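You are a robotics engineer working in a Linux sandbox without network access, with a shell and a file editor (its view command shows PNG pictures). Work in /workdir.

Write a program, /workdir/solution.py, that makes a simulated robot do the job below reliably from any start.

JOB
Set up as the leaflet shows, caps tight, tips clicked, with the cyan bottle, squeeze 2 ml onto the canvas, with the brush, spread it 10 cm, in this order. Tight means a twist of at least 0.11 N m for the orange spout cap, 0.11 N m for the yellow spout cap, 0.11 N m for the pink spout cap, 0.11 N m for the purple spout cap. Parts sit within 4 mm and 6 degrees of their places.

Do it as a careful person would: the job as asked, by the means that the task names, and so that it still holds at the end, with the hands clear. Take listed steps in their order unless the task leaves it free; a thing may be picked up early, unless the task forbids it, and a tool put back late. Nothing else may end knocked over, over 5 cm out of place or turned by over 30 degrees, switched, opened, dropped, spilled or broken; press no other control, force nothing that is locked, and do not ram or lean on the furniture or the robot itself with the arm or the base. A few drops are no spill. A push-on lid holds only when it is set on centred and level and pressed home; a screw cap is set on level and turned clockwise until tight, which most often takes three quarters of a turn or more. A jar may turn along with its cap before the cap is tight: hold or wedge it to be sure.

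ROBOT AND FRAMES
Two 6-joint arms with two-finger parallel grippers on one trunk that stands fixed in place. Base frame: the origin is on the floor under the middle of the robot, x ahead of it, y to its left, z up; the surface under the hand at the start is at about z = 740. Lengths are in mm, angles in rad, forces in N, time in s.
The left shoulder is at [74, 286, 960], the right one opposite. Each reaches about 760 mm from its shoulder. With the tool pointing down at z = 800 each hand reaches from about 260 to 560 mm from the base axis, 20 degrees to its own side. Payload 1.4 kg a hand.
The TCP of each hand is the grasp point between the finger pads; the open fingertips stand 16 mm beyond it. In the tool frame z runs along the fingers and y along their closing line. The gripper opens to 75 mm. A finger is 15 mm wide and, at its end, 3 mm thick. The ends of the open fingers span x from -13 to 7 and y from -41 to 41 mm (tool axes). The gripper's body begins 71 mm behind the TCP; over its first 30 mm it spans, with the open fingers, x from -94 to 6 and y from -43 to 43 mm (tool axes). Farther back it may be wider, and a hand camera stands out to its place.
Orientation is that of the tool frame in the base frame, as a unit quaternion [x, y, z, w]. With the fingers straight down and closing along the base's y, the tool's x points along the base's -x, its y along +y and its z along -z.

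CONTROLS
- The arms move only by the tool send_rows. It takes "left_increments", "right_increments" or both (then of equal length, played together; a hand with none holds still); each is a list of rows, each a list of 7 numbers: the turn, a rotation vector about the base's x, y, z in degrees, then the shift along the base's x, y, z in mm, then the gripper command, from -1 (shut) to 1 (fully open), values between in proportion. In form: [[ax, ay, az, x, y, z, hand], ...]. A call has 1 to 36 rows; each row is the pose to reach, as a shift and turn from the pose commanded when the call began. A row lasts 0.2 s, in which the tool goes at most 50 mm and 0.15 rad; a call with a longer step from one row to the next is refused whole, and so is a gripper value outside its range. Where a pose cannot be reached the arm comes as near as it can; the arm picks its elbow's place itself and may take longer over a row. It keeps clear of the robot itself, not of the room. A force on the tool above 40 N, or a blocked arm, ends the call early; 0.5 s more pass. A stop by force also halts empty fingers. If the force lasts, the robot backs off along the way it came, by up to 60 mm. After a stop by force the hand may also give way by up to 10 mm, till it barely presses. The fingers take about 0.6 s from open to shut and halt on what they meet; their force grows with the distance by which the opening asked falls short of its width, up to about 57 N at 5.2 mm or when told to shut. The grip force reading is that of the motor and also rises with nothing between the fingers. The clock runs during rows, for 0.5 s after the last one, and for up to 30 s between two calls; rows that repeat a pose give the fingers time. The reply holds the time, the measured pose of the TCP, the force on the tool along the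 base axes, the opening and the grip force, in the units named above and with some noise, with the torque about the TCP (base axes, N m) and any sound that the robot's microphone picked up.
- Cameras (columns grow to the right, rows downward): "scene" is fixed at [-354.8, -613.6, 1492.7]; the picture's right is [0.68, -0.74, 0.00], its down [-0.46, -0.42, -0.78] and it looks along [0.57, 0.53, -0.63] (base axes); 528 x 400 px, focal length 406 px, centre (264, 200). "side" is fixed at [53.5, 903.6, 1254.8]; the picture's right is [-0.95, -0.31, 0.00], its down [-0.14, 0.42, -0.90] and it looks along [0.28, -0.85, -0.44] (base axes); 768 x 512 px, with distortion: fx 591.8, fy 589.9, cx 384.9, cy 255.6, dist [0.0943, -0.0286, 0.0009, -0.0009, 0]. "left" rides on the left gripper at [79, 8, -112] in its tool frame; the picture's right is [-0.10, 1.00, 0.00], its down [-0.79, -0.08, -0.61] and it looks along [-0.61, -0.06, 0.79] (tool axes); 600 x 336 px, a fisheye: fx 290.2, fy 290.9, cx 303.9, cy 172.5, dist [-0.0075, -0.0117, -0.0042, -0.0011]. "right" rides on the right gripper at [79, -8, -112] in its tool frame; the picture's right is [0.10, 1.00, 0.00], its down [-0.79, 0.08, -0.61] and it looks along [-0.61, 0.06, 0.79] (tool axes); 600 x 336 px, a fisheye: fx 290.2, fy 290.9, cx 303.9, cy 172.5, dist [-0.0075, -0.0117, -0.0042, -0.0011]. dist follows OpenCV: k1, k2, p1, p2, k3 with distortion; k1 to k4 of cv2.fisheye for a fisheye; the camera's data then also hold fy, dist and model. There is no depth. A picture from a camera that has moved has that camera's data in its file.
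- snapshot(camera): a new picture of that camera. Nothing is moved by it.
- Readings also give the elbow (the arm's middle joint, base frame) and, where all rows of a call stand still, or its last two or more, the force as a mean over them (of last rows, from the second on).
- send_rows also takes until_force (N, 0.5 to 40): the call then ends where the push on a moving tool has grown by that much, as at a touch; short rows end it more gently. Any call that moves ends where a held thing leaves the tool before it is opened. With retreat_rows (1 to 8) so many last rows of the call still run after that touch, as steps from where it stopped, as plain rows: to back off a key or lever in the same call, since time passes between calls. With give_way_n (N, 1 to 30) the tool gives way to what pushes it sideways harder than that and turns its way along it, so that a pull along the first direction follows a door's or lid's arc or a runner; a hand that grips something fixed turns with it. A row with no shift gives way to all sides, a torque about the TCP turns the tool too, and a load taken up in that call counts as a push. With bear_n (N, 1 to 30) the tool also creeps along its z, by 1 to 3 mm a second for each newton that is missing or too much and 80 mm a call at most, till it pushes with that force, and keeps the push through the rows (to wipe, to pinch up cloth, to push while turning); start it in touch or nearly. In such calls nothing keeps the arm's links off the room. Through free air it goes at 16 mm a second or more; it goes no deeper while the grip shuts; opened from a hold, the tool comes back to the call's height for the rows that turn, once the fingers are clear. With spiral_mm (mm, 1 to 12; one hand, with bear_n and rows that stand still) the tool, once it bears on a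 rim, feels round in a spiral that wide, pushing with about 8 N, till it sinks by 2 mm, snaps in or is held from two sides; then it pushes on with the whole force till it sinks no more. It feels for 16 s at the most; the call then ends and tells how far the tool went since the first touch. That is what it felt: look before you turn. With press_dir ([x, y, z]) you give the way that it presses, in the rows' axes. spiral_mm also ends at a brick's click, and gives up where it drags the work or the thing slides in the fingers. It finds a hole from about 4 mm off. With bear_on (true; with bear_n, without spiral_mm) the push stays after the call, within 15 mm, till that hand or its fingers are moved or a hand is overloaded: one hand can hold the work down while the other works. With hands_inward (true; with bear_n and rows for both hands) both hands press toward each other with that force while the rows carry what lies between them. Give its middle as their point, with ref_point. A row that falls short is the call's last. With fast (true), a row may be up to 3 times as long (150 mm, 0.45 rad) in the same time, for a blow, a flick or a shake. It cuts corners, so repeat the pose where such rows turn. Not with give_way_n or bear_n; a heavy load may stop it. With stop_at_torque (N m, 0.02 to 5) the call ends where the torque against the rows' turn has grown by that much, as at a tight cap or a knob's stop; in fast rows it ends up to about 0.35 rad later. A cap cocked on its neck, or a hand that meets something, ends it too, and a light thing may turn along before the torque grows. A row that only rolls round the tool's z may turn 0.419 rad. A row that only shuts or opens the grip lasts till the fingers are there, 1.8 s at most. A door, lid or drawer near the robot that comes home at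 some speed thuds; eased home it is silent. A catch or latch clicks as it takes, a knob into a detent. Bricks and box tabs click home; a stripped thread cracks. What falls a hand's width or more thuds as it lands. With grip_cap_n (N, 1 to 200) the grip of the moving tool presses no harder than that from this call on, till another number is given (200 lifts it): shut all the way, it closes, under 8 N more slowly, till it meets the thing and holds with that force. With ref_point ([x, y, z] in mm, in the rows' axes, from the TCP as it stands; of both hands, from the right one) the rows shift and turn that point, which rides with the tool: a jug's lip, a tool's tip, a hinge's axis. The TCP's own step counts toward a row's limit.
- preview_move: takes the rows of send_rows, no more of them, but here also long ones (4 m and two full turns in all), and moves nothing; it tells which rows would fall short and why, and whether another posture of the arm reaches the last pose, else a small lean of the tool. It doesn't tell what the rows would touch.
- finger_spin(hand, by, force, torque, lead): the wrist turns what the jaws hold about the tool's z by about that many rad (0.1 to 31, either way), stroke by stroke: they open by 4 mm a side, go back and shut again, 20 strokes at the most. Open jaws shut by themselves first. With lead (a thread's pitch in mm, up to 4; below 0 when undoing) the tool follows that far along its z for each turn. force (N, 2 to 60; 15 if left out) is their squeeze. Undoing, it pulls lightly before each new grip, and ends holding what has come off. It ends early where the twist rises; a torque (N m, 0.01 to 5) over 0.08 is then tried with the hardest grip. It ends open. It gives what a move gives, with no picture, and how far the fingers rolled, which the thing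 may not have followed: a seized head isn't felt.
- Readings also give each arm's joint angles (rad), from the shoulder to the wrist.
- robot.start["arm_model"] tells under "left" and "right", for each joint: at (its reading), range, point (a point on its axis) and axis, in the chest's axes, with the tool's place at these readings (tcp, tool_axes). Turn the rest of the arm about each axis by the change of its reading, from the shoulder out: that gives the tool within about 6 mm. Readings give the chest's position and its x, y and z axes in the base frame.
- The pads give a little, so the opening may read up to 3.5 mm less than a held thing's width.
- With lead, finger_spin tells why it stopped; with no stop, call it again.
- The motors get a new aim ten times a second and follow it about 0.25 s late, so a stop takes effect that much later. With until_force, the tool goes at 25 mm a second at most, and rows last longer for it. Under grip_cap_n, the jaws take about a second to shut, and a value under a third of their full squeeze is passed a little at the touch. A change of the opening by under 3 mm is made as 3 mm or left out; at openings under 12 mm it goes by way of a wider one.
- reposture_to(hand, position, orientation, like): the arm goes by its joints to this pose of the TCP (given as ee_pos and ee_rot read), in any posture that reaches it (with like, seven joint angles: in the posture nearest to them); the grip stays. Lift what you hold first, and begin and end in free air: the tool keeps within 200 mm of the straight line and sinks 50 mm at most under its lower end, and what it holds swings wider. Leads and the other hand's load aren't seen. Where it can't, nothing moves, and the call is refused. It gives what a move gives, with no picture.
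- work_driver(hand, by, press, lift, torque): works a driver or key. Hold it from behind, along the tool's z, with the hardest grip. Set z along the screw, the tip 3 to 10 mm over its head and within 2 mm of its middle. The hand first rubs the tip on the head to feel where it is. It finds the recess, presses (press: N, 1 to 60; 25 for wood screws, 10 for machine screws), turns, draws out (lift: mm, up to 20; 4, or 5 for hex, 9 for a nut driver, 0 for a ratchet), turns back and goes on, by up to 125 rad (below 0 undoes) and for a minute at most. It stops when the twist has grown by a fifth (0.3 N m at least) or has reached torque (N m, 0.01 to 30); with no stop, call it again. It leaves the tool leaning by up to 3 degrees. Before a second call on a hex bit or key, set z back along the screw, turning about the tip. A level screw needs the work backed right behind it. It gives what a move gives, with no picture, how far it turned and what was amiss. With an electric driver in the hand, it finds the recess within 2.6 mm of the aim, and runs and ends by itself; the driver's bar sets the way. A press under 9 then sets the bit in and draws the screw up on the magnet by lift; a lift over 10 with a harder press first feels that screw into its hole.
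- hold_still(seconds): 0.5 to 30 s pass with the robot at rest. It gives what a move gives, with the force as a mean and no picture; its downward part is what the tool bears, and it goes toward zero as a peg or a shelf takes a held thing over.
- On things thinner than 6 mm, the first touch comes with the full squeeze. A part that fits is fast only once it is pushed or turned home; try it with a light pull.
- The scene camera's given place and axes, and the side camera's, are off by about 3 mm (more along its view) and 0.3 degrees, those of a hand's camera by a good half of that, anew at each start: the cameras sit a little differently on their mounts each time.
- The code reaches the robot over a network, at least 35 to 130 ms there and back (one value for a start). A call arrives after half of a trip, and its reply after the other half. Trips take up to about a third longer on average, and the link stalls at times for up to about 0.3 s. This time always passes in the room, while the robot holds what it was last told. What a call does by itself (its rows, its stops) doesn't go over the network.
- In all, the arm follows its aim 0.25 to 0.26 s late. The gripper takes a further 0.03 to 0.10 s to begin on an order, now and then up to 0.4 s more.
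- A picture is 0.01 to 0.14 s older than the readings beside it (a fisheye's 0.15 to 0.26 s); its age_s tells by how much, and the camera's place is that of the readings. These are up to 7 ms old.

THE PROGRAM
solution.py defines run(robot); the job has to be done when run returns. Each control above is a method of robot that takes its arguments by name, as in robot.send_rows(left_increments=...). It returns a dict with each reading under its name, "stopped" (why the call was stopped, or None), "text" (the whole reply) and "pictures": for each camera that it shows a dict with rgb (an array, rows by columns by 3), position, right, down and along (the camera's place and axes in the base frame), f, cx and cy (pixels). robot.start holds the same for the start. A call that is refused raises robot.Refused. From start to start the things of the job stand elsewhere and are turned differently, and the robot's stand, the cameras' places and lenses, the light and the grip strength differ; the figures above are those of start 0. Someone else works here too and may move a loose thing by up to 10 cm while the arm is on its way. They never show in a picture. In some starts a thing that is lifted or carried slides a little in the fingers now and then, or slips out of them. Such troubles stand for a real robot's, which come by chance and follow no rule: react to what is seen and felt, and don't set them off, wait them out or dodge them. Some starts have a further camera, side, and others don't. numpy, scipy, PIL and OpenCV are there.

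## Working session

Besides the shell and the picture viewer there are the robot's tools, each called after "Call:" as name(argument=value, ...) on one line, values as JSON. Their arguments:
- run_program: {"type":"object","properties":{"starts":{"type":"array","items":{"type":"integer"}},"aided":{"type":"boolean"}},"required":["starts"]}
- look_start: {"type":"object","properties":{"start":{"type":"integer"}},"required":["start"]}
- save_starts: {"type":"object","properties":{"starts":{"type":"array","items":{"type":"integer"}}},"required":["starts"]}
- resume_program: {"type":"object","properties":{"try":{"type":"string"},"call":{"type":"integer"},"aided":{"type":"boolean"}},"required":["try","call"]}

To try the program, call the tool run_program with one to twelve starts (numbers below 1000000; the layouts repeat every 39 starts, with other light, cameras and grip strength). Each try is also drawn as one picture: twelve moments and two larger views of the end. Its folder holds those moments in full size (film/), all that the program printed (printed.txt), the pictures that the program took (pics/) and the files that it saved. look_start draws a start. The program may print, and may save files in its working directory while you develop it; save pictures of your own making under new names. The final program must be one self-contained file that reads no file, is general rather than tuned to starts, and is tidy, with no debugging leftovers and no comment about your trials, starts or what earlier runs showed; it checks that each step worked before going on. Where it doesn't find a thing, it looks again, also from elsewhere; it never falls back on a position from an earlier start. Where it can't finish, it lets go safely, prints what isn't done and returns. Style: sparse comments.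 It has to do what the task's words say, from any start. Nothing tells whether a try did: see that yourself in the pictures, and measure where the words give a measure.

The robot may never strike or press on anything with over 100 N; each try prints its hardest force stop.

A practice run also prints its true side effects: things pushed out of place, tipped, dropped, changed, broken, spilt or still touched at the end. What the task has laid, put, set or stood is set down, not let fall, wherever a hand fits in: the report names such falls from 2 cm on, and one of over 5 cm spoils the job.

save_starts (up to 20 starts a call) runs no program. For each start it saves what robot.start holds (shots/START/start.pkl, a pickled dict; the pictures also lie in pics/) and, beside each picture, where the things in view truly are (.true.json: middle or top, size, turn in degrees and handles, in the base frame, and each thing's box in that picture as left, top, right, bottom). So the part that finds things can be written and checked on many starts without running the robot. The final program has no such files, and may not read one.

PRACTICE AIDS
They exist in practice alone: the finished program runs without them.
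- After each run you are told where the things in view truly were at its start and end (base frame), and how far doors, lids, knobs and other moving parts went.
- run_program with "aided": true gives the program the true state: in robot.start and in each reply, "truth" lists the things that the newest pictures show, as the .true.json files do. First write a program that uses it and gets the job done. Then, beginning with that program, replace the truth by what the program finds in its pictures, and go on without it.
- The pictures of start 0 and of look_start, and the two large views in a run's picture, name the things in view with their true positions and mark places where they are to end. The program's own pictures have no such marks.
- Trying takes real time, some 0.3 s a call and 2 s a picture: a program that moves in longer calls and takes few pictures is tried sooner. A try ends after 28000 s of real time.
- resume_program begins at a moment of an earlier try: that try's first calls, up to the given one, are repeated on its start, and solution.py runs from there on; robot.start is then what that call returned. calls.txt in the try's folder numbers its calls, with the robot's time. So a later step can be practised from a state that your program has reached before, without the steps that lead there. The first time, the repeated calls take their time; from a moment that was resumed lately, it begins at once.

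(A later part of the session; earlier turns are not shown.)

```bash
cd /workdir/w; cat src/a_base.py src/b_view.py src/c_things.py
```

```text
"""Sets up the pour kit as its leaflet shows, squeezes cyan paint onto the canvas and brushes it out.

Lengths are in mm and angles in rad; poses are 4 x 4 matrices in the robot's base frame.
"""
import contextlib
import copy

import cv2
import numpy as np
from scipy import ndimage
from scipy.linalg import block_diag
from scipy.spatial import ConvexHull
from scipy.spatial.distance import cdist
from scipy.spatial.transform import Rotation

cv2.setNumThreads(1)
DEG = np.pi / 180

# The kit. Places on the tray are given from the middle of its four frames, x toward the rack.
TABLE = 740.0
MAT = TABLE + 13.7
RACK_TOP = MAT + 23.6
FRAMES = [(42.0, -105.0), (42.0, 105.0), (-42.0, -105.0), (-42.0, 105.0)]
HOLES = [(129.8, y) for y in (136.0, 68.0, 0.0, -68.0, -136.0)]
COLOURS = ["orange", "yellow", "pink", "purple"]


class Failed(Exception):
    """A step did not work; the message says how."""


# ---------------------------------------------------------------- geometry

def shift(x, y=0.0, z=0.0):
    x, y, z = np.broadcast_arrays(x, y, z)
    pose = np.tile(np.eye(4), x.shape + (1, 1))
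    pose[..., 0, 3], pose[..., 1, 3], pose[..., 2, 3] = x, y, z
    return pose


def turn(axis, angle):
    i, j = {"x": (1, 2), "y": (2, 0), "z": (0, 1)}[axis]
    pose = np.tile(np.eye(4), np.shape(angle) + (1, 1))
    pose[..., i, i] = pose[..., j, j] = np.cos(angle)
    pose[..., j, i], pose[..., i, j] = np.sin(angle), -np.sin(angle)
    return pose


def rigid(position, rotation):
    pose = shift(*np.moveaxis(np.asarray(position, float) + 0 * rotation[..., 0], -1, 0))
    pose[..., :3, :3] = rotation
    return pose


def inverse(pose):
    back = np.swapaxes(pose[..., :3, :3], -1, -2)
    return rigid(-(back @ pose[..., :3, 3:])[..., 0], back)


def apply(pose, points):
    return np.atleast_2d(points) @ np.swapaxes(pose[..., :3, :3], -1, -2) + pose[..., None, :3, 3]


def nudged(pose, step):
    """Shifts a pose by step[:3] and turns it about its own origin by step[3:], both in the outer axes."""
    step = np.asarray(step, float)
    spin = Rotation.from_rotvec(step[..., 3:].reshape(-1, 3)).as_matrix().reshape(step.shape[:-1] + (3, 3))
    return rigid(pose[..., :3, 3] + step[..., :3], spin @ pose[..., :3, :3])


def difference(a, b):
    """The step that takes pose b to pose a."""
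    spin = a[..., :3, :3] @ np.swapaxes(b[..., :3, :3], -1, -2)
    vector = Rotation.from_matrix(spin.reshape(-1, 3, 3)).as_rotvec().reshape(spin.shape[:-1])
    return np.concatenate([a[..., :3, 3] - b[..., :3, 3], vector], -1)


def lever(offset):
    """Takes a step of a body at one point to its step at another, that far off."""
    matrix = np.eye(6)
    matrix[:3, 3:] = np.cross(offset, np.eye(3))
    return matrix


def swung(pose, pivot, spin):
    """Turns a pose about a point by a rotation vector."""
    centre = shift(*np.moveaxis(np.asarray(pivot, float), -1, 0))
    return nudged(centre, np.concatenate([0 * spin, spin], -1)) @ inverse(centre) @ pose


def norm(vector):
    return np.linalg.norm(vector, axis=-1)


def wrap(angle, period=2 * np.pi):
    return (angle + period / 2) % period - period / 2


def heading(pose):
    return np.arctan2(pose[..., 1, 0], pose[..., 0, 0])


def lean(pose):
    return np.arccos(np.clip(pose[..., 2, 2], -1, 1))


def spread(shifts, turns):
    """A covariance for a pose step."""
    return np.diag(np.r_[np.broadcast_to(shifts, 3), np.broadcast_to(turns, 3) * DEG] ** 2)


def grid(*axes):
    return np.stack([a.ravel() for a in np.meshgrid(*axes, indexing="ij")], -1).astype(float)


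def hand_pose(position, azimuth, tilt):
    """The fingers close level and point toward the azimuth, tilted up from straight down."""
    position = np.moveaxis(np.asarray(position, float), -1, 0)
    return shift(*position) @ turn("z", azimuth) @ turn("y", np.pi - np.asarray(tilt))


# ---------------------------------------------------------------- the arms' geometry and its errors

JOINT_LOW = np.array([-1.4, -1.45, 0.5, -1.5, -1.48, -2.02])
JOINT_HIGH = np.array([1.4, 1.98, 2.98, 1.5, 1.48, 2.02])
FLANGE = turn("y", np.pi / 2) @ shift(44.0, 0.0, 166.3)
UPPER_ARM, FOREARM, FOREARM_BEND = 264.0, np.hypot(245.0, 60.0), np.arctan2(60.0, 245.0)
FEET = {"left": shift(60.0, 300.0, 960.0), "right": shift(60.0, -300.0, 960.0)}
MOUNTS = {"left": rigid((78.8, 7.8, -111.9), Rotation.from_quat((-0.21724, -0.23975, 0.70098, 0.63558)).as_matrix()),
          "right": rigid((78.8, -7.8, -113.6), Rotation.from_quat((-0.23938, -0.21736, 0.6357, 0.70095)).as_matrix())}


def links(q):
    """Frames of shoulder, elbow, wrist pitch, wrist yaw and tool, from the arm's foot."""
    shoulder = turn("z", q[..., 0]) @ shift(20.0)
    elbow = shoulder @ turn("y", q[..., 1]) @ shift(0.0, 0.0, UPPER_ARM)
    pitch = elbow @ turn("y", q[..., 2] - np.pi / 2) @ shift(245.0, 0.0, 60.0)
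    yaw = pitch @ turn("y", q[..., 3]) @ shift(74.0)
    return shoulder, elbow, pitch, yaw, yaw @ turn("z", q[..., 4]) @ turn("x", q[..., 5]) @ FLANGE


def solve_joints(pose):
    """Joint angles for a tool pose given from the arm's foot; an arm that is too short comes out stretched."""
    wrist = pose @ inverse(FLANGE)
    x, y, z = np.moveaxis(wrist[..., :3, 3], -1, 0)
    azimuth = np.arctan2(y, x)
    m = turn("z", -azimuth) @ wrist
    pitch = np.arctan2(-m[..., 2, 0], m[..., 0, 0])
    out, up = np.hypot(x, y) - 20.0 - 74.0 * np.cos(pitch), z + 74.0 * np.sin(pitch)
    bend = np.arccos(np.clip((out ** 2 + up ** 2 - UPPER_ARM ** 2 - FOREARM ** 2) / (2 * UPPER_ARM * FOREARM), -1, 1))
    shoulder = np.arctan2(out, up) - np.arctan2(FOREARM * np.sin(bend), UPPER_ARM + FOREARM * np.cos(bend))
    elbow = bend + FOREARM_BEND
    return np.stack([azimuth, shoulder, elbow, wrap(pitch + np.pi / 2 - shoulder - elbow),
                     np.arcsin(np.clip(m[..., 1, 0], -1, 1)), np.arctan2(-m[..., 1, 2], m[..., 1, 1])], -1)


def joint_room(q):
    """How far the joints are from their stops; a nearly straight elbow counts by the tilt of the hand it allows."""
    stretch = (511.6 - 516.0 * np.cos((q[..., 2] - FOREARM_BEND) / 2)) / 240
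    return np.minimum(np.minimum(q - JOINT_LOW, JOINT_HIGH - q).min(-1), stretch)


def gravity_load(q):
    """Rough torque of the arm's own weight on each joint, in N m."""
    shoulder, elbow, pitch, yaw, tool = links(q)
    at = [frame[..., :3, 3] for frame in (shoulder, elbow, pitch, yaw)]
    hand = (tool @ shift(-39.0, 0.0, -86.0))[..., :3, 3]
    masses = [(1.4, (at[0] + at[1]) / 2), (1.0, (at[1] + at[2]) / 2), (0.9, at[3]), (0.7, hand)]
    axes = [shoulder[..., :3, 1]] * 3 + [yaw[..., :3, 2], tool[..., :3, 2]]
    load = [np.zeros(q.shape[:-1])]
    for k, axis in enumerate(axes):
        j = min(k, 3)
        moment = sum(mass * (place - at[j]) for mass, place in masses[j:])
        load.append(9.81e-3 * (moment[..., 0] * axis[..., 1] - moment[..., 1] * axis[..., 0]))
    return np.stack(load, -1)


class Calibration:
    """A Kalman filter for where the hands and the tray truly are, fed by pictures of the tray.

    Each arm has its joints' offsets, sag under load and play, a step of its foot and a step of its camera.
    The tray's place and heading come last.
    """
    UNITS = np.r_[np.full(18, DEG), np.tile(np.repeat((1, DEG), 3), 2)]
    GUESS = UNITS * np.ravel([(0, 0.13, 0.43, 0, 0, 0), (0, 0.04, 0, 0.25, 0.7, 0), (0.11, 0.02, 0, 0, 0.03, 0),
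                              (0, 0, -2, 0.08, -0.83, 0), (0, 0, 0, -0.08, -0.11, 0)])
    DOUBT = UNITS * np.ravel([(1, 0.6, 0.7, 2.5, 2, 3), (0.001, 0.015, 0.02, 0.06, 0.3, 0.05), np.full(6, 0.015),
                              (8, 8, 2.5, 0.2, 0.45, 0.001), (1.2, 1, 1.8, 0.15, 0.15, 0.3)])
    BACKLASH = np.array([0, 0, 0, 0.12, 0.04, 0]) * DEG
    JITTER = np.array([0.05, 0.035, 0.04, 0.05, 0.05, 0.06]) * DEG
    SCALE = np.r_[DOUBT, DOUBT, 70.0, 90.0, 3 * DEG]

    def __init__(self):
        self.x = np.r_[self.GUESS, self.GUESS, 450.0, 50.0, 0.0]
        self.covariance = np.diag(self.SCALE ** 2)

    def part(self, side, x=None):
        x = self.x if x is None else x
        return x[..., :30] if side == "left" else x[..., 30:60]

    def tray(self, x=None):
        x = self.x if x is None else x
        return shift(x[..., -3], x[..., -2]) @ turn("z", x[..., -1])

    def mount(self, side, x=None):
        return nudged(MOUNTS[side], self.part(side, x)[..., 24:])

    def foot(self, side, x=None):
        return nudged(FEET[side], self.part(side, x)[..., 18:24])

    def joint_error(self, side, q, drift, x=None):
        part, load = self.part(side, x), gravity_load(q)
        return part[..., :6] + part[..., 6:12] * load - part[..., 12:18] * drift + self.BACKLASH * np.tanh(load / 0.05)

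    def tool(self, side, q, drift=0.0, trim=0.0, x=None):
        return self.foot(side, x) @ links(q + self.joint_error(side, q, drift, x) + trim)[-1]

    def motors(self, side, pose, drift=0.0, trim=0.0):
        true = solve_joints(inverse(self.foot(side)) @ pose)
        return true - self.joint_error(side, true - self.part(side)[:6], drift) - trim

    def camera(self, side, q, drift, x):
        """The camera's pose against the tray at x, its derivatives by the state, and its jitter."""
        x = x + np.vstack([np.zeros(len(x)), np.diag(self.SCALE * 1e-4)])
        poses = self.tray() @ inverse(self.tray(x)) @ self.tool(side, q, drift, x=x) @ self.mount(side, x)
        slope = (difference(poses[1:], poses[0]) / (self.SCALE[:, None] * 1e-4)).T
        joints = self.part(side, slope)[:, :6]
        return poses[0], slope, joints @ np.diag(self.JITTER ** 2) @ joints.T + spread(0.25, 0.03)

    def expect(self, side, q, drift):
        pose, slope, jitter = self.camera(side, q, drift, self.x)
        return pose, slope @ self.covariance @ slope.T + jitter

    def loosen_tray(self, slide, twist):
        self.covariance[-3:, -3:] += np.diag([slide, slide, twist * DEG]) ** 2

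    def learn(self, side, q, drift, pose, information, pull):
        """Takes in a sighting: a cost with gradient `pull` and curvature `information` at a camera pose.

        Gives the camera's pose against the updated tray.
        """
        x = self.x
        for _ in range(3):
            expected, slope, jitter = self.camera(side, q, drift, x)
            soften = np.linalg.inv(np.eye(6) + information @ (slope @ self.covariance @ slope.T + jitter))
            gain = self.covariance @ slope.T @ soften
            x = self.x - gain @ (information @ (difference(expected, pose) + slope @ (self.x - x)) + pull)
        covariance = self.covariance - gain @ information @ slope @ self.covariance
        pose = self.tray(x) @ inverse(self.tray()) @ pose
        self.x, self.covariance = x, (covariance + covariance.T) / 2
        return pose

    def trim(self, side, q, drift, pose):
        """The joints' passing error that explains a measured camera pose."""
        expected, slope, jitter = self.camera(side, q, drift, self.x)
        return self.JITTER ** 2 * (self.part(side, slope)[:, :6].T @ np.linalg.solve(jitter, difference(pose, expected)))


# ---------------------------------------------------------------- pictures

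# Hue, its tolerance, and the least vividness.
PAINTS = {"orange": (21, 12, 0.43), "yellow": (49, 12, 0.43), "pink": (331, 22, 0.21), "purple": (268, 20, 0.28),
          "sky": (213, 9, 0.29), "teal": (213, 19, 0.17), "marble": (300, 0, 0)}
ALIKE = {"teal": "sky"}
PROBES = np.vstack([np.zeros(6), np.diag([0.01] * 3 + [1e-4] * 3)])


def finger_hulls(gap):
    """Convex pieces of the fingers and of their rail, in the tool frame."""
    tip = [(5.5, 0, 16.5), (5.5, 3, 16.5), (-6, 0, 14), (-6, 3, 14)]
    knee = [(5.5, 0, -11), (5.5, 7.5, -11), (-26, 0, -11), (-26, 5, -11)]
    root = [(5.5, 0, -69), (5.5, 26, -48), (5.5, 26, -69), (-48, 0, -46), (-60, 0, -69), (-60, 26, -69)]
    pieces = [(np.array(piece, float) + (0, gap / 2, 0)) * (1, side, 1)
              for piece in (tip + knee, knee + root) for side in (1, -1)]
    return pieces + [grid((-40, 6), (-44, 44), (-59, -100))]


class View:
    """One picture with its lens, its pose and a mask of the pixels that show the room."""

    def __init__(self, picture, pose=None, doubt=None):
        self.rgb = np.asarray(picture["rgb"])[..., :3]
        self.focal = np.array([picture["f"], picture.get("fy") or picture["f"]], float)
        self.centre = np.array([picture["cx"], picture["cy"]], float)
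        self.fisheye = picture.get("model") == "fisheye"
        self.dist = np.zeros(5) if picture.get("dist") is None else np.asarray(picture["dist"], float)
        self.pose = self.stated_pose(picture) if pose is None else pose
        self.doubt = spread(4.0, 0.4) if doubt is None else doubt
        self.clear = np.ones(self.rgb.shape[:2], np.uint8)
        if self.fisheye:
            self.clear = cv2.circle(self.clear * 0, tuple(map(int, self.centre)), int(1.03 * self.focal[0]), 1, -1)
        self.white = np.percentile(self.rgb[self.clear > 0], 75, axis=0).astype(np.float32) + 1
        self.cache = {}

    @staticmethod
    def stated_pose(picture):
        axes = np.array([picture["right"], picture["down"], picture["along"]], float).T
        return rigid(picture["position"], Rotation.from_matrix(axes).as_matrix())

    @property
    def eye(self):
        return self.pose[:3, 3]

    def project(self, points, pose=None):
        x, y, z = np.moveaxis(apply(inverse(self.pose if pose is None else pose), points), -1, 0)
        k = self.dist
        if self.fisheye:
            radius = np.hypot(x, y) + 1e-9
            angle = np.arctan2(radius, z)
            a2 = np.minimum(angle, 1.2) ** 2
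            scale = angle * (1 + a2 * (k[0] + a2 * (k[1] + a2 * (k[2] + a2 * k[3])))) / radius
            u, v = x * scale, y * scale
        else:
            u, v = x / np.maximum(z, 1.0), y / np.maximum(z, 1.0)
            r2 = np.minimum(u * u + v * v, 1.5)
            scale = 1 + r2 * (k[0] + r2 * (k[1] + r2 * k[4]))
            u, v = (u * scale + 2 * k[2] * u * v + k[3] * (r2 + 2 * u * u),
                    v * scale + 2 * k[3] * u * v + k[2] * (r2 + 2 * v * v))
        return np.stack([u, v], -1) * self.focal + self.centre

    def on_level(self, pixels, z):
        """Where the pixels' rays meet the level z."""
        flat = (np.asarray(pixels, float) - self.centre) / self.focal
        seen = norm(flat)[..., None] + 1e-9
        true, k = seen, self.dist
        for _ in range(6):
            t2 = np.minimum(true, 1.2) ** 2
            true = seen / (1 + t2 * (k[0] + t2 * (k[1] + t2 * (k[2] + t2 * k[3] if self.fisheye else k[4]))))
        angle = true if self.fisheye else np.arctan(true)
        rays = np.concatenate([flat / seen * np.sin(angle), np.cos(angle)], -1) @ self.pose[:3, :3].T
        reach = (z - self.eye[2]) / np.minimum(rays[..., 2:], -1e-3)
        return self.eye + rays * reach

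    @staticmethod
    def sample(image, pixels, smooth=True):
        flat = np.clip(pixels, -9e3, 9e3).astype(np.float32).reshape(-1, pixels.shape[-2], 2)
< truncated lines 337-540 >
...with x toward the bristles."""
    if kind == "riser":
        body = Piece(np.vstack([grid((-h, h), (-h, h), [z]) for h, z in ((21.75, 5.7), (17.1, 55), (17.05, 59.2), (16, 60))]), paint)
        foot = np.vstack([grid((h - 9.4, h), (h - 9.4, h), [z]) for h, z in ((22.3, 0.9), (21.75, 5.7))])
        return [body] + [Piece(foot * (x, y, 1), paint) for x, y in grid((1, -1), (1, -1))]
    if kind == "bottle":
        return [drum(2.1, 21.9, 81.2, 21.9, paint), drum(81.2, 21.9, 90.8, 14.4, paint), drum(90.8, 14.4, 94.4, 14.2, paint),
                drum(94.4, 11.8, 110, 11.8), drum(109.5, 9.3, 110, 9.3, paint, True)]
    if kind == "cap":
        return [drum(0.2, 16, 15.3, 16, paint), drum(15.3, 7.4, 29.3, 6.2, paint), drum(29.3, 3.3, 38.3, 2.9, paint),
                drum(38.3, 2.9, 40, 1.6, paint)]
    if kind == "tip":
        return [drum(0.2, 6.2, 15.5, 6.4, paint), drum(15.5, 6.4, 18.5, 4.3, paint)]
    if kind == "cup":
        return [drum(0, 20, 59.5, 25), drum(59.3, 23.5, 59.9, 23.5, paint, True)]
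    if kind == "squeeze bottle":
        return [drum(0, 21, 84, 21, paint), drum(84, 21, 110, 19), drum(110, 16, 128, 16), drum(128, 4.5, 158, 2)]
    if kind == "canvas":
        return [block((-63.1, 63.1), (-126.6, 126.6), (-0.5, 17.6), paint)]
    if kind == "brush":
        return [oval_bar([(-88, 4, 3), (-84, 8.5, 5), (-74, 11, 6), (-55, 12.2, 6.5), (-35, 11.2, 6.3), (0, 8.2, 5.5)], paint),
                oval_bar([(0, 8.2, 5.5), (34, 18.5, 6.5)], paint), oval_bar([(34, 20, 7.5), (70, 20, 7.5)], "yellow"),
                block((70, 122), (-19.5, 19.5), (2, 13))]
    if kind == "stand":
        return [block((-45, 45), (53, 75), (0, 50)), block((-45, 45), (-75, -53), (0, 50)), block((-28, 28), (-53, 53), (0, 8))]
    return [block((-87, 167), (-175, 175), (TABLE, MAT)), block((95, 167), (-175, 175), (MAT, RACK_TOP))]


class Thing:
    """A part of the kit. It rides on its carrier (the tray, a hand or another thing), if it has one."""

    def __init__(self, name, kind, paint=None, pieces=None):
        self.name, self.kind, self.paint = name, kind, paint
        self.pieces = pieces or pieces_of(kind, paint)
        self.points = np.vstack([piece.points for piece in self.pieces])
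        self.middle = (self.points.min(0) + self.points.max(0)) / 2
        self.radius = norm(self.points - self.middle).max()
        self.carrier, self.local, self.doubt, self.home = None, None, None, None
        self.level = TABLE + 50 * (kind == "canvas")
        self.fold = {"riser": 4, "canvas": 1, "brush": 1}.get(kind, 36)
        self.convincing = 0.3 if kind == "cup" else 0.45
        self.lost = True

    @property
    def pose(self):
        return self.local if self.carrier is None or self.local is None else self.carrier.pose @ self.local

    def put(self, pose, carrier=None):
        self.carrier, self.local = carrier, pose if carrier is None else inverse(carrier.pose) @ pose

    def rides_on(self, other):
        return self.carrier is other or isinstance(self.carrier, Thing) and self.carrier.rides_on(other)

    def hulls(self):
        return [apply(self.pose, piece.points) for piece in self.pieces]

    def balls(self):
        """Rows of centre and radius that roughly fill the thing."""
        low, high = self.points.min(0), self.points.max(0)
        counts = (high - low) // 44 * 2 + 1 + 2 * (np.arange(3) == 2)
        centres = low + (grid(*map(np.arange, counts)) + 0.5) / counts * (high - low)
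        return np.c_[centres, np.maximum(-self.distance(centres, np.eye(4)), 0) + 6]

    def distance(self, points, pose=None):
        """How far points lie outside the thing; too little near its corners, and only rough when far."""
        local = apply(inverse(self.pose if pose is None else pose), points)
        distance = norm(local - np.clip(local, self.points.min(0), self.points.max(0)))
        near = distance < 60
        inside = np.min([(local[near] @ piece.planes[:, :3].T + piece.planes[:, 3]).max(-1) for piece in self.pieces], 0)
        distance[near] = np.where(distance[near] > 0, np.maximum(inside, distance[near]), inside)
        return distance


def pierces(piece, eye, targets, grow, beyond):
    """Whether the rays from the eye to the targets (and on past them, with `beyond`) pass through a piece."""
    height = piece.planes[:, :3] @ eye + piece.planes[:, 3] - grow
    rate = (targets - eye) @ piece.planes[:, :3].T + 1e-12
    enter = np.where(rate < 0, -height / rate, 0.0).max(1)
    return (enter < np.where(rate > 0, -height / rate, np.inf).min(1)) & ((enter < 1) | beyond)


def outline(view, thing, pose, others=(), spacing=2.5):
    """Visible stretches of a thing's painted outline: (paint, points, outward normals, depth of paint) for each."""
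    eye = apply(inverse(pose), view.eye)[0]
    distance = norm(thing.middle - eye)
    ahead = (thing.middle - eye) / distance
    across = np.linalg.svd(ahead[None])[2][1:]
    pixel = distance / view.focal[0]
    near = []
    for other in others:
        there = inverse(other.pose) @ pose
        offset = apply(inverse(there), other.middle)[0] - eye
        if other is not thing and norm(np.cross(offset, ahead)) < other.radius + thing.radius * max(offset @ ahead / distance, 1):
            near += [(piece, there, piece.paint) for piece in other.pieces if not piece.inlay]
    stretches = []
    for piece in thing.pieces:
        depth = (piece.points - eye) @ ahead
        if piece.paint is None or depth.min() < 10 or piece.inlay and eye[2] - piece.points[0, 2] < 0.3 * distance:
            continue
        flat = ((piece.points - eye) @ across.T / depth[:, None] * distance).astype(np.float32)
        order = cv2.convexHull(flat, returnPoints=False)[:, 0]
        corners, loop = piece.points[np.r_[order, order[0]]], flat[np.r_[order, order[0]]]
        length = np.r_[0, np.cumsum(norm(np.diff(loop, axis=0)))]
        count = int(np.clip(length[-1] / pixel / spacing, 24 if thing.kind == "tip" and length[-1] > 50 else 8, 80))
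        at = (np.arange(count) + 0.5) / count * length[-1]
        points = np.stack([np.interp(at, length, c) for c in corners.T], 1)
        normals = np.cross(np.diff(corners, axis=0)[np.searchsorted(length, at) - 1], points - eye)
        normals *= np.sign((normals * (points - piece.points.mean(0))).sum(1))[:, None] / (norm(normals)[:, None] + 1e-9)
        outside = points + normals * pixel * 1.5
        shown = view.sees(apply(pose, outside)) & view.sees(apply(pose, points - normals * pixel * 1.5))
        for other in thing.pieces:
            if other is not piece and not other.inlay and not piece.inlay:
                shown &= ~pierces(other, eye, outside, 0.0, True)
        for other, there, paint in near:
            shown &= ~pierces(other, apply(there, eye)[0], apply(there, points + (eye - points) * 4 / distance),
                              0.5 * pixel, ALIKE.get(paint, paint) == ALIKE.get(piece.paint, piece.paint))
        if shown.any():
            width = 2 * cv2.contourArea(loop) / length[-1]
            stretches.append((piece.paint, points[shown], normals[shown], np.clip(0.35 * width, 1.5 * pixel, 12 * pixel)))
    return stretches


def contrast(view, stretches, poses):
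    """The summed step of paint across an outline at each pose, and the number of its points."""
    total, count = np.zeros(poses.shape[:-2]), 0
    for paint, points, normals, depth in stretches:
        pairs = view.project(apply(poses, np.vstack([points - normals * depth, points + normals * depth * 0.8])))
        inner, outer = np.split(view.sample(view.layer(paint), pairs), 2, -1)
        total, count = total + (inner - outer).sum(-1), count + len(points)
    return total, count


def likeness(thing, pose, views, others):
    """How well the pictures show a thing at a pose (up to 1), and on how many outline points that rests."""
    scores = np.array([contrast(view, outline(view, thing, pose, others), pose) for view in views], float)
    return scores[:, 0].sum() / max(scores[:, 1].sum(), 1), scores[:, 1].sum()


def thing_edges(view, thing, pose, others, reach):
    found = []
    for paint, points, normals, _ in outline(view, thing, pose, others):
        pixels = view.project(apply(pose, points))
        outward = view.project(apply(pose, points + normals)) - pixels
        outward /= norm(outward)[:, None] + 1e-9
        steps, share, clear = view.profiles(view.layer(paint), pixels, outward, reach + 2.5)
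        if reach > 2.5 and paint != "hollow":
            offset, height, good = peaks(-ndimage.gaussian_filter1d(share, 2.0, order=1)[:, 4:-4], steps[4:-4])
            good &= height > 0.06
        else:
            tint = view.profiles(view.tint(paint), pixels, outward, reach + 2.5)[1]
            offset, height, good = peaks(-ndimage.gaussian_filter1d(tint, 1.5, order=1)[:, 4:-4], steps[4:-4])
            good &= (share[:, :6].max(1) - share[:, -4:].min(1) > (0.1 if paint == "hollow" else 0.45))
        good &= clear[np.arange(len(good)), np.searchsorted(steps, offset + 1.5)]
        found.append(np.c_[points, pixels + (offset[:, None] + 0.35) * outward, outward][good])
    return np.vstack(found + [np.zeros((0, 7))])


def adjust(things, guesses, doubt, views, others, reaches=(6, 3, 2)):
    """Fits things and cameras together to the outlines in the views.

    The doubt covers the steps of the things, then those of the cameras. Gives all these poses and their covariance.
    """
    guesses = np.array([*guesses, *(view.pose for view in views)])
    steps, poses, covariance = np.zeros(len(doubt)), guesses, doubt
    for reach in reaches:
        sightings = [(i, j, view, thing_edges(view, thing, view.pose @ inverse(poses[j]) @ poses[i], others, reach))
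                     for i, thing in enumerate(things) for j, view in enumerate(views, len(things))]
        for _ in range(3):
            curvature, pull = np.zeros_like(doubt), np.zeros_like(steps)
            for i, j, view, edges in sightings:
                if len(edges) < 4:
                    continue
                pixels = view.project(apply(nudged(poses[i], PROBES), edges[:, :3]), poses[j])
                residuals = ((pixels - edges[:, 3:5]) * edges[:, 5:]).sum(-1)
                slope = np.zeros((len(edges), len(poses), 6))
                slope[:, i] = (residuals[1:] - residuals[0]).T / PROBES.sum(0)
                slope[:, j] = -slope[:, i] @ lever(poses[i, :3, 3] - poses[j, :3, 3])
                slope = slope.reshape(len(edges), -1)
                # Blur and shading grow and shift a whole outline by a part of a pixel.
                common = np.c_[np.full(len(edges), 0.35), 0.2 * edges[:, 5:]]
                noise = np.diag(0.7 ** 2 / robust(residuals[0], 0.35 * reach)) + common @ common.T
                weighted = np.linalg.solve(noise, slope).T
                curvature, pull = curvature + weighted @ slope, pull + weighted @ residuals[0]
            covariance = np.linalg.solve(np.eye(len(doubt)) + doubt @ curvature, doubt)
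            steps = covariance @ (curvature @ steps - pull)
            poses = nudged(guesses, steps.reshape(-1, 6))
    return poses, covariance


def fit_thing(thing, guess, doubt, views, others, reaches=(6, 3, 2)):
    """Refines one thing's pose; gives it with its covariance."""
    poses, covariance = adjust([thing], [guess], block_diag(doubt, *(view.doubt for view in views)), views, others, reaches)
    return poses[0], covariance[:6, :6]


def track(thing, doubt, views, others):
    """Searches widely around a thing's pose; gives the best one with its covariance."""
    outlines = [outline(view, thing, thing.pose, others, 5.0) for view in views]

    def score(steps):
        parts = [contrast(view, stretches, nudged(thing.pose, steps)) for view, stretches in zip(views, outlines)]
        return sum(total for total, _ in parts) / (3 + sum(count for _, count in parts))

    return fit_thing(thing, nudged(thing.pose, search(score, doubt, 400, 6)), doubt, views, others)


def resting(thing, slide):
    """The doubt of a thing that stands on a known level."""
    return spread((slide, slide, 0.3), (0.05, 0.05, 0.01 if thing.fold > 4 else 2 * slide))


HEADINGS = {"riser": np.arange(0, 90, 15), "canvas": np.arange(-30, 31, 6), "brush": np.arange(0, 360, 10)}


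def candidates(thing, view, level, others):
    """Places where a blob of the thing's paint might be the thing, as (place, radius of doubt)."""
    mask = (view.layer(thing.paint) > 0.6) & (view.clear > 0)
    mask &= view.silhouette([hull for other in others if other is not thing
                             and (other.paint == thing.paint or other.kind not in ("riser", "bottle", "cap", "tip"))
                             for hull in other.hulls()], 2) == 0
    mask = cv2.morphologyEx(mask.astype(np.uint8), cv2.MORPH_OPEN, np.ones((2, 2), np.uint8))
    painted = np.vstack([piece.points for piece in thing.pieces if piece.paint == thing.paint])
    _, _, stats, centres = cv2.connectedComponentsWithStats(mask)
    for area, centre in zip(stats[1:, 4], centres[1:]):
        place = view.on_level(centre, level + (painted[:, 2].min() + painted[:, 2].max()) / 2)
        if area >= 10 and norm(place - view.eye) < 900:
            pixels = view.project(painted + (place[0], place[1], level))
            ratio = area / max(cv2.contourArea(cv2.convexHull(pixels.astype(np.float32))), 1.0)
            if 0.2 < ratio < 3.5:
                yield place, 5 + thing.radius * (0.5 if 0.6 < ratio < 1.3 else 0.9)


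def find(thing, views, level, others, allowed):
    """The best sighting of a thing that stands on a level, as (likeness, pose, covariance); None if there is none."""
    best, tried, steps = None, [], grid(*[np.linspace(-1, 1, 15)] * 2)
    for view in views:
        for place, radius in candidates(thing, view, level, others):
            if not allowed(place) or any(norm(place[:2] - old) < 0.5 * thing.radius for old in tried):
                continue
            options = []
            for angle in HEADINGS.get(thing.kind, [0]):
                pose = shift(place[0], place[1], level) @ turn("z", angle * DEG)
                poses = shift(*(steps * radius).T) @ pose
                total, count = contrast(view, outline(view, thing, pose, others, 5.0), poses)
                options.append((total.max() / (count + 3), poses[total.argmax()]))
            score, pose = max(options, key=lambda option: option[0])
            if score < 0.25:
                continue
            pose = fit_thing(thing, pose, resting(thing, 10.0), [view], others, reaches=(8, 4))[0]
            pose, covariance = fit_thing(thing, pose, resting(thing, 10.0), views, others)
            score, count = likeness(thing, pose, views, others)
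            if score > 0.3:
                tried.append(pose[:2, 3])
            score *= count / (count + 5)
            if allowed(pose[:3, 3]) and (best is None or score > best[0]):
                best = score, pose, covariance
    return best
```

```bash
cd /workdir/w; sed -n 80,260p src/b_view.py; sed -n 1,32p src/c_things.py
```

```text
        flat = np.clip(pixels, -9e3, 9e3).astype(np.float32).reshape(-1, pixels.shape[-2], 2)
        values = cv2.remap(image, flat[..., 0], flat[..., 1], cv2.INTER_LINEAR if smooth else cv2.INTER_NEAREST)
        return values.reshape(pixels.shape[:-1] + image.shape[2:])

    def sees(self, points):
        return self.sample(self.clear, self.project(points), False) > 0

    def silhouette(self, hulls, grow=0, pose=None):
        mask = np.zeros_like(self.clear)
        for hull in hulls:
            pixels = np.clip(self.project(hull, pose), -2e3, 2e3)
            cv2.fillConvexPoly(mask, cv2.convexHull(np.round(pixels * 8).astype(np.int32)), 1, shift=3)
        return cv2.dilate(mask, np.ones((2 * grow + 1,) * 2, np.uint8)) if grow else mask

    def balance(self, points):
        """Takes the white balance from points on the bare table; tells whether enough of them were in view."""
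        colours = self.sample(self.rgb, self.project(points), False)[self.sees(points)].astype(float)
        colours = colours[(colours.min(1) > 60) & (np.ptp(colours, axis=1) < 0.4 * colours.max(1)) & (colours[:, 0] > 0.95 * colours[:, 2])]
        if len(colours) < 40:
            return False
        unclipped = colours[colours.max(1) < 248]
        logs = np.log(unclipped if len(unclipped) > 15 else colours)
        self.white = (np.exp(np.median(logs - logs[:, 1:2], 0)) * np.median(colours[:, 1])).astype(np.float32)
        self.cache = {}
        return True

    def layer(self, name):
        """Derived images: 'colour' (the table is 1), 'light', 'blue', 'hue', 'vivid', or where a paint shows."""
        if name not in self.cache:
            if name == "colour":
                value = cv2.GaussianBlur(self.rgb.astype(np.float32), (0, 0), 0.6) / self.white
            elif name == "light":
                value = self.layer("colour").mean(2)
            elif name == "blue":
                colour = self.layer("colour") + 0.06
                value = np.log(colour[..., 2] / colour[..., 0])
            elif name == "hue":
                value = cv2.cvtColor(self.layer("colour"), cv2.COLOR_RGB2HSV)[..., 0]
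            elif name == "vivid":
                colour = self.layer("colour")
                value = np.ptp(colour, axis=2) / (colour.max(2) + 0.08)
            elif name == "marble":
                value = cv2.GaussianBlur(self.tint(name), (0, 0), 1.0) / (self.layer("light") + 0.3)
                value = cv2.morphologyEx(np.clip((value - 0.01) / 0.025, 0, 1), cv2.MORPH_CLOSE, np.ones((7, 7), np.uint8))
            elif name == "hollow":
                light = self.layer("light") + 0.05
                shade = np.log(cv2.morphologyEx(light, cv2.MORPH_CLOSE, np.ones((81, 81), np.uint8)) / light)
                value = np.clip(shade / 0.7, 0, 1) * np.clip((0.2 - self.layer("vivid")) / 0.08, 0, 1)
            else:
                hue, width, vivid = PAINTS[name]
                near = np.clip((width - np.abs(wrap(self.layer("hue") - hue, 360))) / 6 + 0.5, 0, 1)
                value = near * np.clip((self.layer("vivid") - vivid) / 0.12 + 0.5, 0, 1)
            self.cache[name] = value.astype(np.float32)
        return self.cache[name]

    def tint(self, paint):
        """A linear measure of a paint, whose edges stay in place under blur."""
        if paint == "hollow":
            return -0.5 * self.layer("light")
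        weights = np.cos((PAINTS[paint][0] - np.array([0, 120, 240])) * DEG) / 1.5
        return self.layer("colour") @ weights.astype(np.float32)

    def profiles(self, image, pixels, normals, reach):
        """Samples across edges at every half pixel; also tells which samples are clear."""
        steps = np.arange(-reach, reach + 0.1, 0.5)
        line = pixels[:, None] + steps[:, None] * normals[:, None]
        return steps, self.sample(image, line), self.sample(self.clear, line, False) > 0


def peaks(score, steps):
    """The place and height of each row's maximum, and whether it is a true peak."""
    rows = np.arange(len(score))
    best = score[:, 1:-1].argmax(1) + 1
    a, b, c = score[rows, best - 1], score[rows, best], score[rows, best + 1]
    place = steps[best] + np.clip(0.25 * (a - c) / np.minimum(a - 2 * b + c, -1e-9), -0.5, 0.5)
    return place, b, (b >= a) & (b >= c)


def robust(residual, scale):
    return 1 / (1 + (residual / scale) ** 2)


# ---------------------------------------------------------------- the tray as a landmark

def tray_lines():
    """Points on the tray's lines, the way across each line, and its kind: frame, mat's edge, hole, rack's back."""
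    rows = []
    for x, y in FRAMES:
        for side, along in grid((1, -1), np.linspace(-16, 16, 5)):
            rows += [(x + side * 25.2, y + along, MAT + 2.6, 1, 0, 0), (x + along, y + side * 25.2, MAT + 2.6, 0, 1, 0)]
    rows += [(-77.25, y, MAT, 1, 0, 1) for y in np.linspace(-150, 150, 24)]
    rows += [(x, side * 165.7, MAT, 0, -side, 1) for x, side in grid(np.linspace(-65, 70, 12), (1, -1))]
    for x, y in HOLES:
        for angle in np.arange(20) * np.pi / 10:
            c, s = np.cos(angle), np.sin(angle)
            rows.append((x + 23.1 * c, y + 23.1 * s, RACK_TOP, c, s, 2))
    rows += [(167.3, y, RACK_TOP, 1, 0, 3) for y in np.linspace(-160, 160, 24)]
    rows += [(x, side * 175.55, RACK_TOP, 0, side, 3) for x, side in grid(np.linspace(103, 158, 6), (1, -1))]
    rows = np.array(rows)
    return rows[:, :3], np.c_[rows[:, 3:5], np.zeros(len(rows))], rows[:, 5].astype(int)


TRAY_POINTS, TRAY_ACROSS, TRAY_KINDS = tray_lines()
BARE_TABLE = np.vstack([grid(np.arange(-150, 280, 15), np.arange(-600, -200, 15), [TABLE]),
                        grid(np.arange(-170, 0, 15), np.arange(190, 480, 15), [TABLE]),
                        grid(np.arange(-180, -100, 15), np.arange(-200, 190, 15), [TABLE])])


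def tray_match(view, tray, cameras, hidden):
    """How much the picture looks like the tray from each of the camera poses."""
    if "tray" not in view.cache:
        light, blue = view.layer("light"), view.layer("blue")
        dark = cv2.morphologyEx(light, cv2.MORPH_CLOSE, np.ones((25, 25), np.uint8)) - light
        view.cache["tray"] = [cv2.GaussianBlur(image * view.clear * (1 - hidden), (0, 0), 1.5)
                              for image in (dark, np.clip(blue, -0.3, 0.25))]
    dark, blue = view.cache["tray"]
    terms = [(dark, TRAY_POINTS[TRAY_KINDS == 0][::3], 3.0), (dark, np.c_[HOLES, np.full(5, RACK_TOP)], 0.7),
             (blue, grid(np.linspace(-68, 68, 5), np.linspace(-155, 155, 9), [MAT]), 1.5),
             (blue, grid((101, 160), np.linspace(-165, 165, 14), [RACK_TOP]), -1.0)]
    return sum(weight * view.sample(image, view.project(apply(tray, points), cameras)).mean(-1)
               for image, points, weight in terms)


def search(score, covariance, count=800, rounds=8):
    """Cross-entropy search for the step with the best score."""
    rng = np.random.default_rng(0)
    mean, scale = np.zeros(len(covariance)), covariance * 2.0
    precision = np.linalg.inv(covariance)
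    for _ in range(rounds):
        steps = rng.multivariate_normal(mean, scale, count)
        value = score(steps) - 0.004 * ((steps @ precision) * steps).sum(1)
        best = steps[np.argsort(-value)[:count // 8]]
        mean, scale = best.mean(0), 0.3 * scale + 0.7 * np.cov(best.T)
    return mean


def tray_edges(view, pose, tray, reach, hidden):
    points, across = apply(tray, TRAY_POINTS), TRAY_ACROSS @ tray[:3, :3].T
    pixels = view.project(points, pose)
    along = view.project(points + np.cross(across, (0, 0, 1)), pose) - pixels
    normals = along[:, ::-1] * (1, -1) / (norm(along)[:, None] + 1e-9)
    width = (normals * (view.project(points + across, pose) - pixels)).sum(1)
    normals *= np.sign(width)[:, None]
    steps, light, clear = view.profiles(view.layer("light"), pixels, normals, reach + 3)
    blue = view.profiles(view.layer("blue"), pixels, normals, reach + 3)[1]
    ridge = np.clip(6 * np.abs(width), 3.0, 8.0).mean()
    kinds = TRAY_KINDS[:, None]
    score = np.select([kinds == 0, kinds == 2], [ndimage.gaussian_filter1d(light, ridge, order=2) * ridge ** 2,
                                                 ndimage.gaussian_filter1d(light, 1.5, order=1) * 2],
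                      ndimage.gaussian_filter1d(blue, 1.5, order=1) * 2)
    offset, height, good = peaks(score[:, 5:-5], steps[5:-5])
    offset -= np.array([0.0, 0.31, -0.22, -0.22])[TRAY_KINDS]
    visible = clear.all(1) & (np.abs(width) > 0.15)
    if hidden is not None:
        visible &= view.sample(hidden, pixels, False) == 0
    good &= visible & (height > 0.025)
    return points[good], (pixels + offset[:, None] * normals)[good], normals[good], visible.sum()


def fit_camera(view, tray, start=None, hidden=None, reaches=(5, 3, 2)):
    """Refines a view's pose on the tray's lines. Gives pose, information, pull and the share of lines that fit."""
    pose = view.pose if start is None else start
    precision = np.linalg.inv(view.doubt)
    for reach in reaches:
        points, pixels, normals, visible = tray_edges(view, pose, tray, reach, hidden)
        if visible < 30:
            return None
        for _ in range(3):
            residuals = ((view.project(points, nudged(pose, PROBES)) - pixels) * normals).sum(-1)
            residual, slope = residuals[0], (residuals[1:] - residuals[0]).T / PROBES.sum(0)
            weight = robust(residual, 0.22 * reach) / 0.7 ** 2
            information, pull = slope.T @ (slope * weight[:, None]), slope.T @ (weight * residual)
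            step = -np.linalg.solve(information + precision, pull + precision @ difference(pose, view.pose))
            pose, pull = nudged(pose, step), pull + information @ step
    return pose, information, pull, (np.abs(residual) < 0.6).sum() / visible


# ---------------------------------------------------------------- things

class Piece:
    """A convex body. Its paint names the layer that shows its outline; an inlay is a mark on another piece."""

    def __init__(self, points, paint=None, inlay=False):
        self.points, self.paint, self.inlay = np.asarray(points, float), paint, inlay
        self.planes = np.unique(ConvexHull(self.points).equations.round(5), axis=0)


def drum(low, low_radius, high, high_radius, paint=None, inlay=False):
    angle = np.arange(24) * np.pi / 12
    rings = [np.c_[r * np.cos(angle), r * np.sin(angle), np.full(24, z)] for z, r in ((low, low_radius), (high, high_radius))]
    return Piece(np.vstack(rings), paint, inlay)


def block(xs, ys, zs, paint=None):
    return Piece(grid(*(np.linspace(a, b, 2 + int(abs(b - a) // 40)) for a, b in (xs, ys)), zs), paint)


def oval_bar(sections, paint):
    angle = np.arange(12) * np.pi / 6
    return Piece(np.vstack([np.c_[np.full(12, x), wide * np.cos(angle), 7.5 + thick * np.sin(angle)]
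                            for x, wide, thick in sections]), paint)


def pieces_of(kind, paint):
    """A thing's origin is under its middle; that of the brush is under its neck, with x toward the bristles."""
    if kind == "riser":
        body = Piece(np.vstack([grid((-h, h), (-h, h), [z]) for h, z in ((21.75, 5.7), (17.1, 55), (17.05, 59.2), (16, 60))]), paint)
```

```bash
cd /workdir/w; cat src/d_arm.py
```

```text
# ---------------------------------------------------------------- moving an arm

STIFFNESS = np.array([80.0, 80.0, 80.0, 10.0, 10.0, 10.0])
FRICTION = np.array([4.5, 11.0, -11.0, 9.0, -5.0, 4.5]) * 1e-3
FINGER_BALLS = np.array([(3.5, 1.5, 14.5, 2), (-4, 1.5, 12.5, 2), (2.5, 2.5, 3, 3), (-12, 2.5, 1, 3), (1.5, 4, -11, 5),
                         (-10, 4, -11, 5), (-22, 3, -12, 5), (-2, 8, -28, 10), (-28, 5, -28, 9), (-7, 13, -50, 16),
                         (-35, 10, -52, 16), (-7, 13, -64, 16), (-55, 10, -64, 18)], float)
HAND_BALLS = np.vstack([np.c_[grid((-12, -44, -76), (-26, 0, 26), [-86]), np.full(9, 23)],
                        [(-44, 0, -115, 36), (-44, 0, -150, 38), (8, 0, -113, 13), (32, 0, -113, 12), (56, 0, -113, 12)]])


def ramp(length, stride):
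    """Shares of a way for successive rows, easing in and out."""
    count = max(int(np.ceil(length / stride)), 1)
    speeds = np.r_[0.5, np.ones(count - 1), 0.5] if count < 3 else np.r_[0.35, 0.7, np.ones(count - 2), 0.65, 0.3]
    return np.cumsum(speeds) / speeds.sum()


class Arm:
    """One arm. Its joints are springs with friction, so a force is made by aiming them past their goals."""

    def __init__(self, robot, calibration, side):
        self.robot, self.calibration, self.side = robot, calibration, side
        self.read(robot.start)
        self.goal, self.aim, self.opening = self.q, self.q, self.gap
        self.drift, self.trim, self.bias, self.bare_bias = np.zeros((4, 6))
        self.force = np.zeros(3)
        self.held, self.grasp, self.seen, self.held_gap, self.heard = None, None, None, 0.0, ""

    def read(self, reply):
        pose = rigid(reply[self.side + "_ee_pos"], Rotation.from_quat(reply[self.side + "_ee_rot"]).as_matrix())
        self.q = solve_joints(inverse(FEET[self.side]) @ pose)
        self.gap, self.squeeze = reply[self.side + "_finger_gap"], reply[self.side + "_grip_force"]

    @property
    def pose(self):
        return self.calibration.tool(self.side, self.q, self.drift, self.trim)

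    @property
    def target(self):
        return self.calibration.tool(self.side, self.goal, self.drift, self.trim)

    def motors(self, poses):
        return self.calibration.motors(self.side, poses, self.drift, self.trim)

    def fingers(self):
        """The fingers as a thing that hides others; they are as dark as a hollow."""
        fingers = Thing("fingers", "fingers", pieces=[Piece(hull, "hollow") for hull in finger_hulls(self.gap)])
        fingers.put(self.pose)
        return fingers

    def balls(self, q, gap, load=True):
        """Centres and radii of balls that cover the fingers, the hand, what it holds, and the arm."""
        frames = links(q + self.calibration.joint_error(self.side, q, 0.0) + self.trim)
        shoulder, elbow, pitch, yaw, tool = (self.calibration.foot(self.side) @ frame for frame in frames)
        finger = FINGER_BALLS + (0, gap / 2, 0, 0)
        hand = np.vstack([np.stack([finger, finger * (1, -1, 1, 1)], 1).reshape(-1, 4), HAND_BALLS,
                          np.r_[self.calibration.mount(self.side)[:3, 3], 18]])
        if load and self.held is not None:
            filling = self.held.balls()
            hand = np.vstack([hand, np.c_[apply(self.held.local, filling[:, :3]), filling[:, 3]]])
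        centres = [apply(tool, hand[:, :3]), apply(yaw, [(0, 0, 0), (0, 0, 35)]),
                   apply(pitch, [(0, 0, 0)]), apply(elbow @ turn("y", q[..., 2] - np.pi / 2), grid((0, 60, 120, 180), [0], [50])),
                   apply(shoulder @ turn("y", q[..., 1]), grid([0], [0], (140, 200, 264)))]
        return np.concatenate(centres, -2), np.r_[hand[:, 3], np.full(10, 45.0)]

    def windup(self, q, force):
        """How far the aims must lead the joints for the tool to exert a force."""
        places = links(q[..., None, :] + np.vstack([np.zeros(6), np.eye(6) * 1e-5]))[-1][..., :3, 3]
        return ((places[..., 1:, :] - places[..., :1, :]) * force[..., None, :]).sum(-1) / 1e-2 / STIFFNESS

    def play(self, path, opening=None, force=None, rest=0, shake=0.0, **options):
        """Goes through joint angles, one set a row; tells whether it got through.

        Opening and force may be given for each row; a single force is built up evenly on the way.
        """
        path, force = np.array(path), self.force if force is None else np.asarray(force, float)
        if joint_room(path).min() < min(joint_room(self.goal), 0) - 0.01:
            raise Failed("a place is out of reach")
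        forces = force if force.ndim > 1 else np.linspace(self.force, force, len(path) + 1)[1:]
        openings = np.broadcast_to(self.opening if opening is None else opening, len(path))
        rows = np.c_[path + self.windup(path, forces) + self.bias + shake, openings]
        for q in path:
            self.drift, self.goal = np.clip(self.drift + (q - self.goal) / 0.0016, -1, 1), q
        self.force = forces[-1]
        return self.send(np.vstack([rows] + [rows[-1]] * rest), **options)

    def send(self, wanted, **options):
        """Sends rows of joint aims and opening, split where a step is too long."""
        rows, last = [], self.aim
        for aim, opening in zip(np.clip(wanted[:, :6], JOINT_LOW - 0.03, JOINT_HIGH + 0.03), wanted[:, 6]):
            step = difference(*links(np.array([aim, last]))[-1])
            count = 1 + int(max(norm(step[:3]) / 47, norm(step[3:]) / 0.14))
            rows += [np.r_[between, opening] for between in np.linspace(last, aim, count + 1)[1:]]
            last = aim
        self.heard = ""
        through = all(self.call(part, **options) for part in np.array_split(np.array(rows), 1 + (len(rows) - 1) // 36))
        if not through:
            # A stop resets the robot's aim; the arm shows the new one once it is shaken to rest.
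            self.goal, self.aim, self.force = self.q, self.q + self.bias, np.zeros(3)
            shake = np.outer(np.r_[np.linspace(2.3, 0.5, 8) * (-1) ** np.arange(8), 0], FRICTION)
            self.call(np.c_[self.aim + shake, np.full(len(shake), 0 if self.held else self.gap + 4)])
            self.goal, self.aim = self.q, self.q + self.bias
        if self.held and self.gap < 0.6 * self.held_gap:
            thing, pose = self.held, self.held.pose
            self.forget(shift(*pose[:2, 3], thing.level) @ turn("z", heading(pose)))
            thing.lost = True
            raise Failed(f"the {thing.name} slipped from the fingers")
        return through

    def call(self, rows, **options):
        steps = difference(links(rows[:, :6])[-1], links(self.aim)[-1])
        increments = np.c_[steps[:, 3:] / DEG, steps[:, :3], np.clip(rows[:, 6] / 37.5 - 1, -1, 1)]
        try:
            reply = self.robot.send_rows(**{self.side + "_increments": increments.tolist()}, **options)
        except self.robot.Refused as refusal:
            self.goal, self.force = self.q, np.zeros(3)
            raise Failed(f"a move was refused: {refusal}") from refusal
        self.read(reply)
        self.aim, self.opening = rows[-1, :6], rows[-1, 6]
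        self.heard += " ".join(line for line in reply["text"].splitlines() if line.startswith("heard"))
        DEV.sent(self, reply, options)  # dev
        return not reply["stopped"]

    def follow(self, corners, stride=36.0, **options):
        """Goes straight in joint space from corner to corner."""
        corners = np.vstack([self.goal, corners])
        length = np.r_[0, np.cumsum(joint_way(corners[:-1], corners[1:]) + 1e-6)]
        at = ramp(length[-1], stride) * length[-1]
        return self.play(np.stack([np.interp(at, length, c) for c in corners.T], 1), **options)

    def glide(self, pose, stride=12.0, **options):
        """Goes straight to a pose."""
        step = difference(pose, self.target)
        shares = ramp(max(norm(step[:3]), 250 * norm(step[3:])), stride)
        return self.play(self.motors(nudged(self.target, shares[:, None] * step)), **options)

    def wiggle(self, path, amplitudes):
        """Goes along a path with a shake that takes the friction out of the joints."""
        shake = np.outer(np.r_[amplitudes * (-1) ** np.arange(len(path)), 0], FRICTION)
        through = self.play(np.vstack([path, path[-1]]), shake=shake)
        self.drift = np.zeros(6)
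        return through

    def settle(self, pose):
        """Comes to rest at a near pose, and learns from the miss."""
        self.drift = np.zeros(6)
        want = self.motors(pose)
        lead = int(joint_way(self.goal, want) / 10)
        path = np.vstack([np.linspace(self.goal, want, lead + 2)[1:], np.tile(want, (10, 1))])
        if self.wiggle(path, np.r_[np.zeros(lead), np.linspace(2.3, 0.5, 11)]):
            miss = difference(pose, self.pose)
            DEV.note("settle", miss * (1, 1, 1, 1000, 1000, 1000))  # dev
            if norm(miss[:3]) < 20:
                self.bias = self.bias + np.interp(norm(miss[:2]), (0.8, 2.5), (0.3, 0.8)) * (want - self.q)

    def take(self, thing, local):
        thing.carrier, thing.local = self, local
        self.held, self.grasp, self.seen, self.held_gap, self.bare_bias = thing, local, None, self.gap, self.bias

    def forget(self, pose, carrier=None):
        """Notes that the held thing is now at a pose of its own."""
        self.held.put(pose, carrier)
        self.held.doubt = resting(self.held, 2.0)
        self.held, self.bias = None, self.bare_bias

    def grip(self, opening, squeeze=None):
        return self.send(np.r_[self.aim, opening][None], **({} if squeeze is None else {"grip_cap_n": squeeze}))


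def joint_way(a, b):
    """About how far the hand goes between two sets of joint angles."""
    return norm((a - b) * (450, 400, 350, 330, 330, 300))
```

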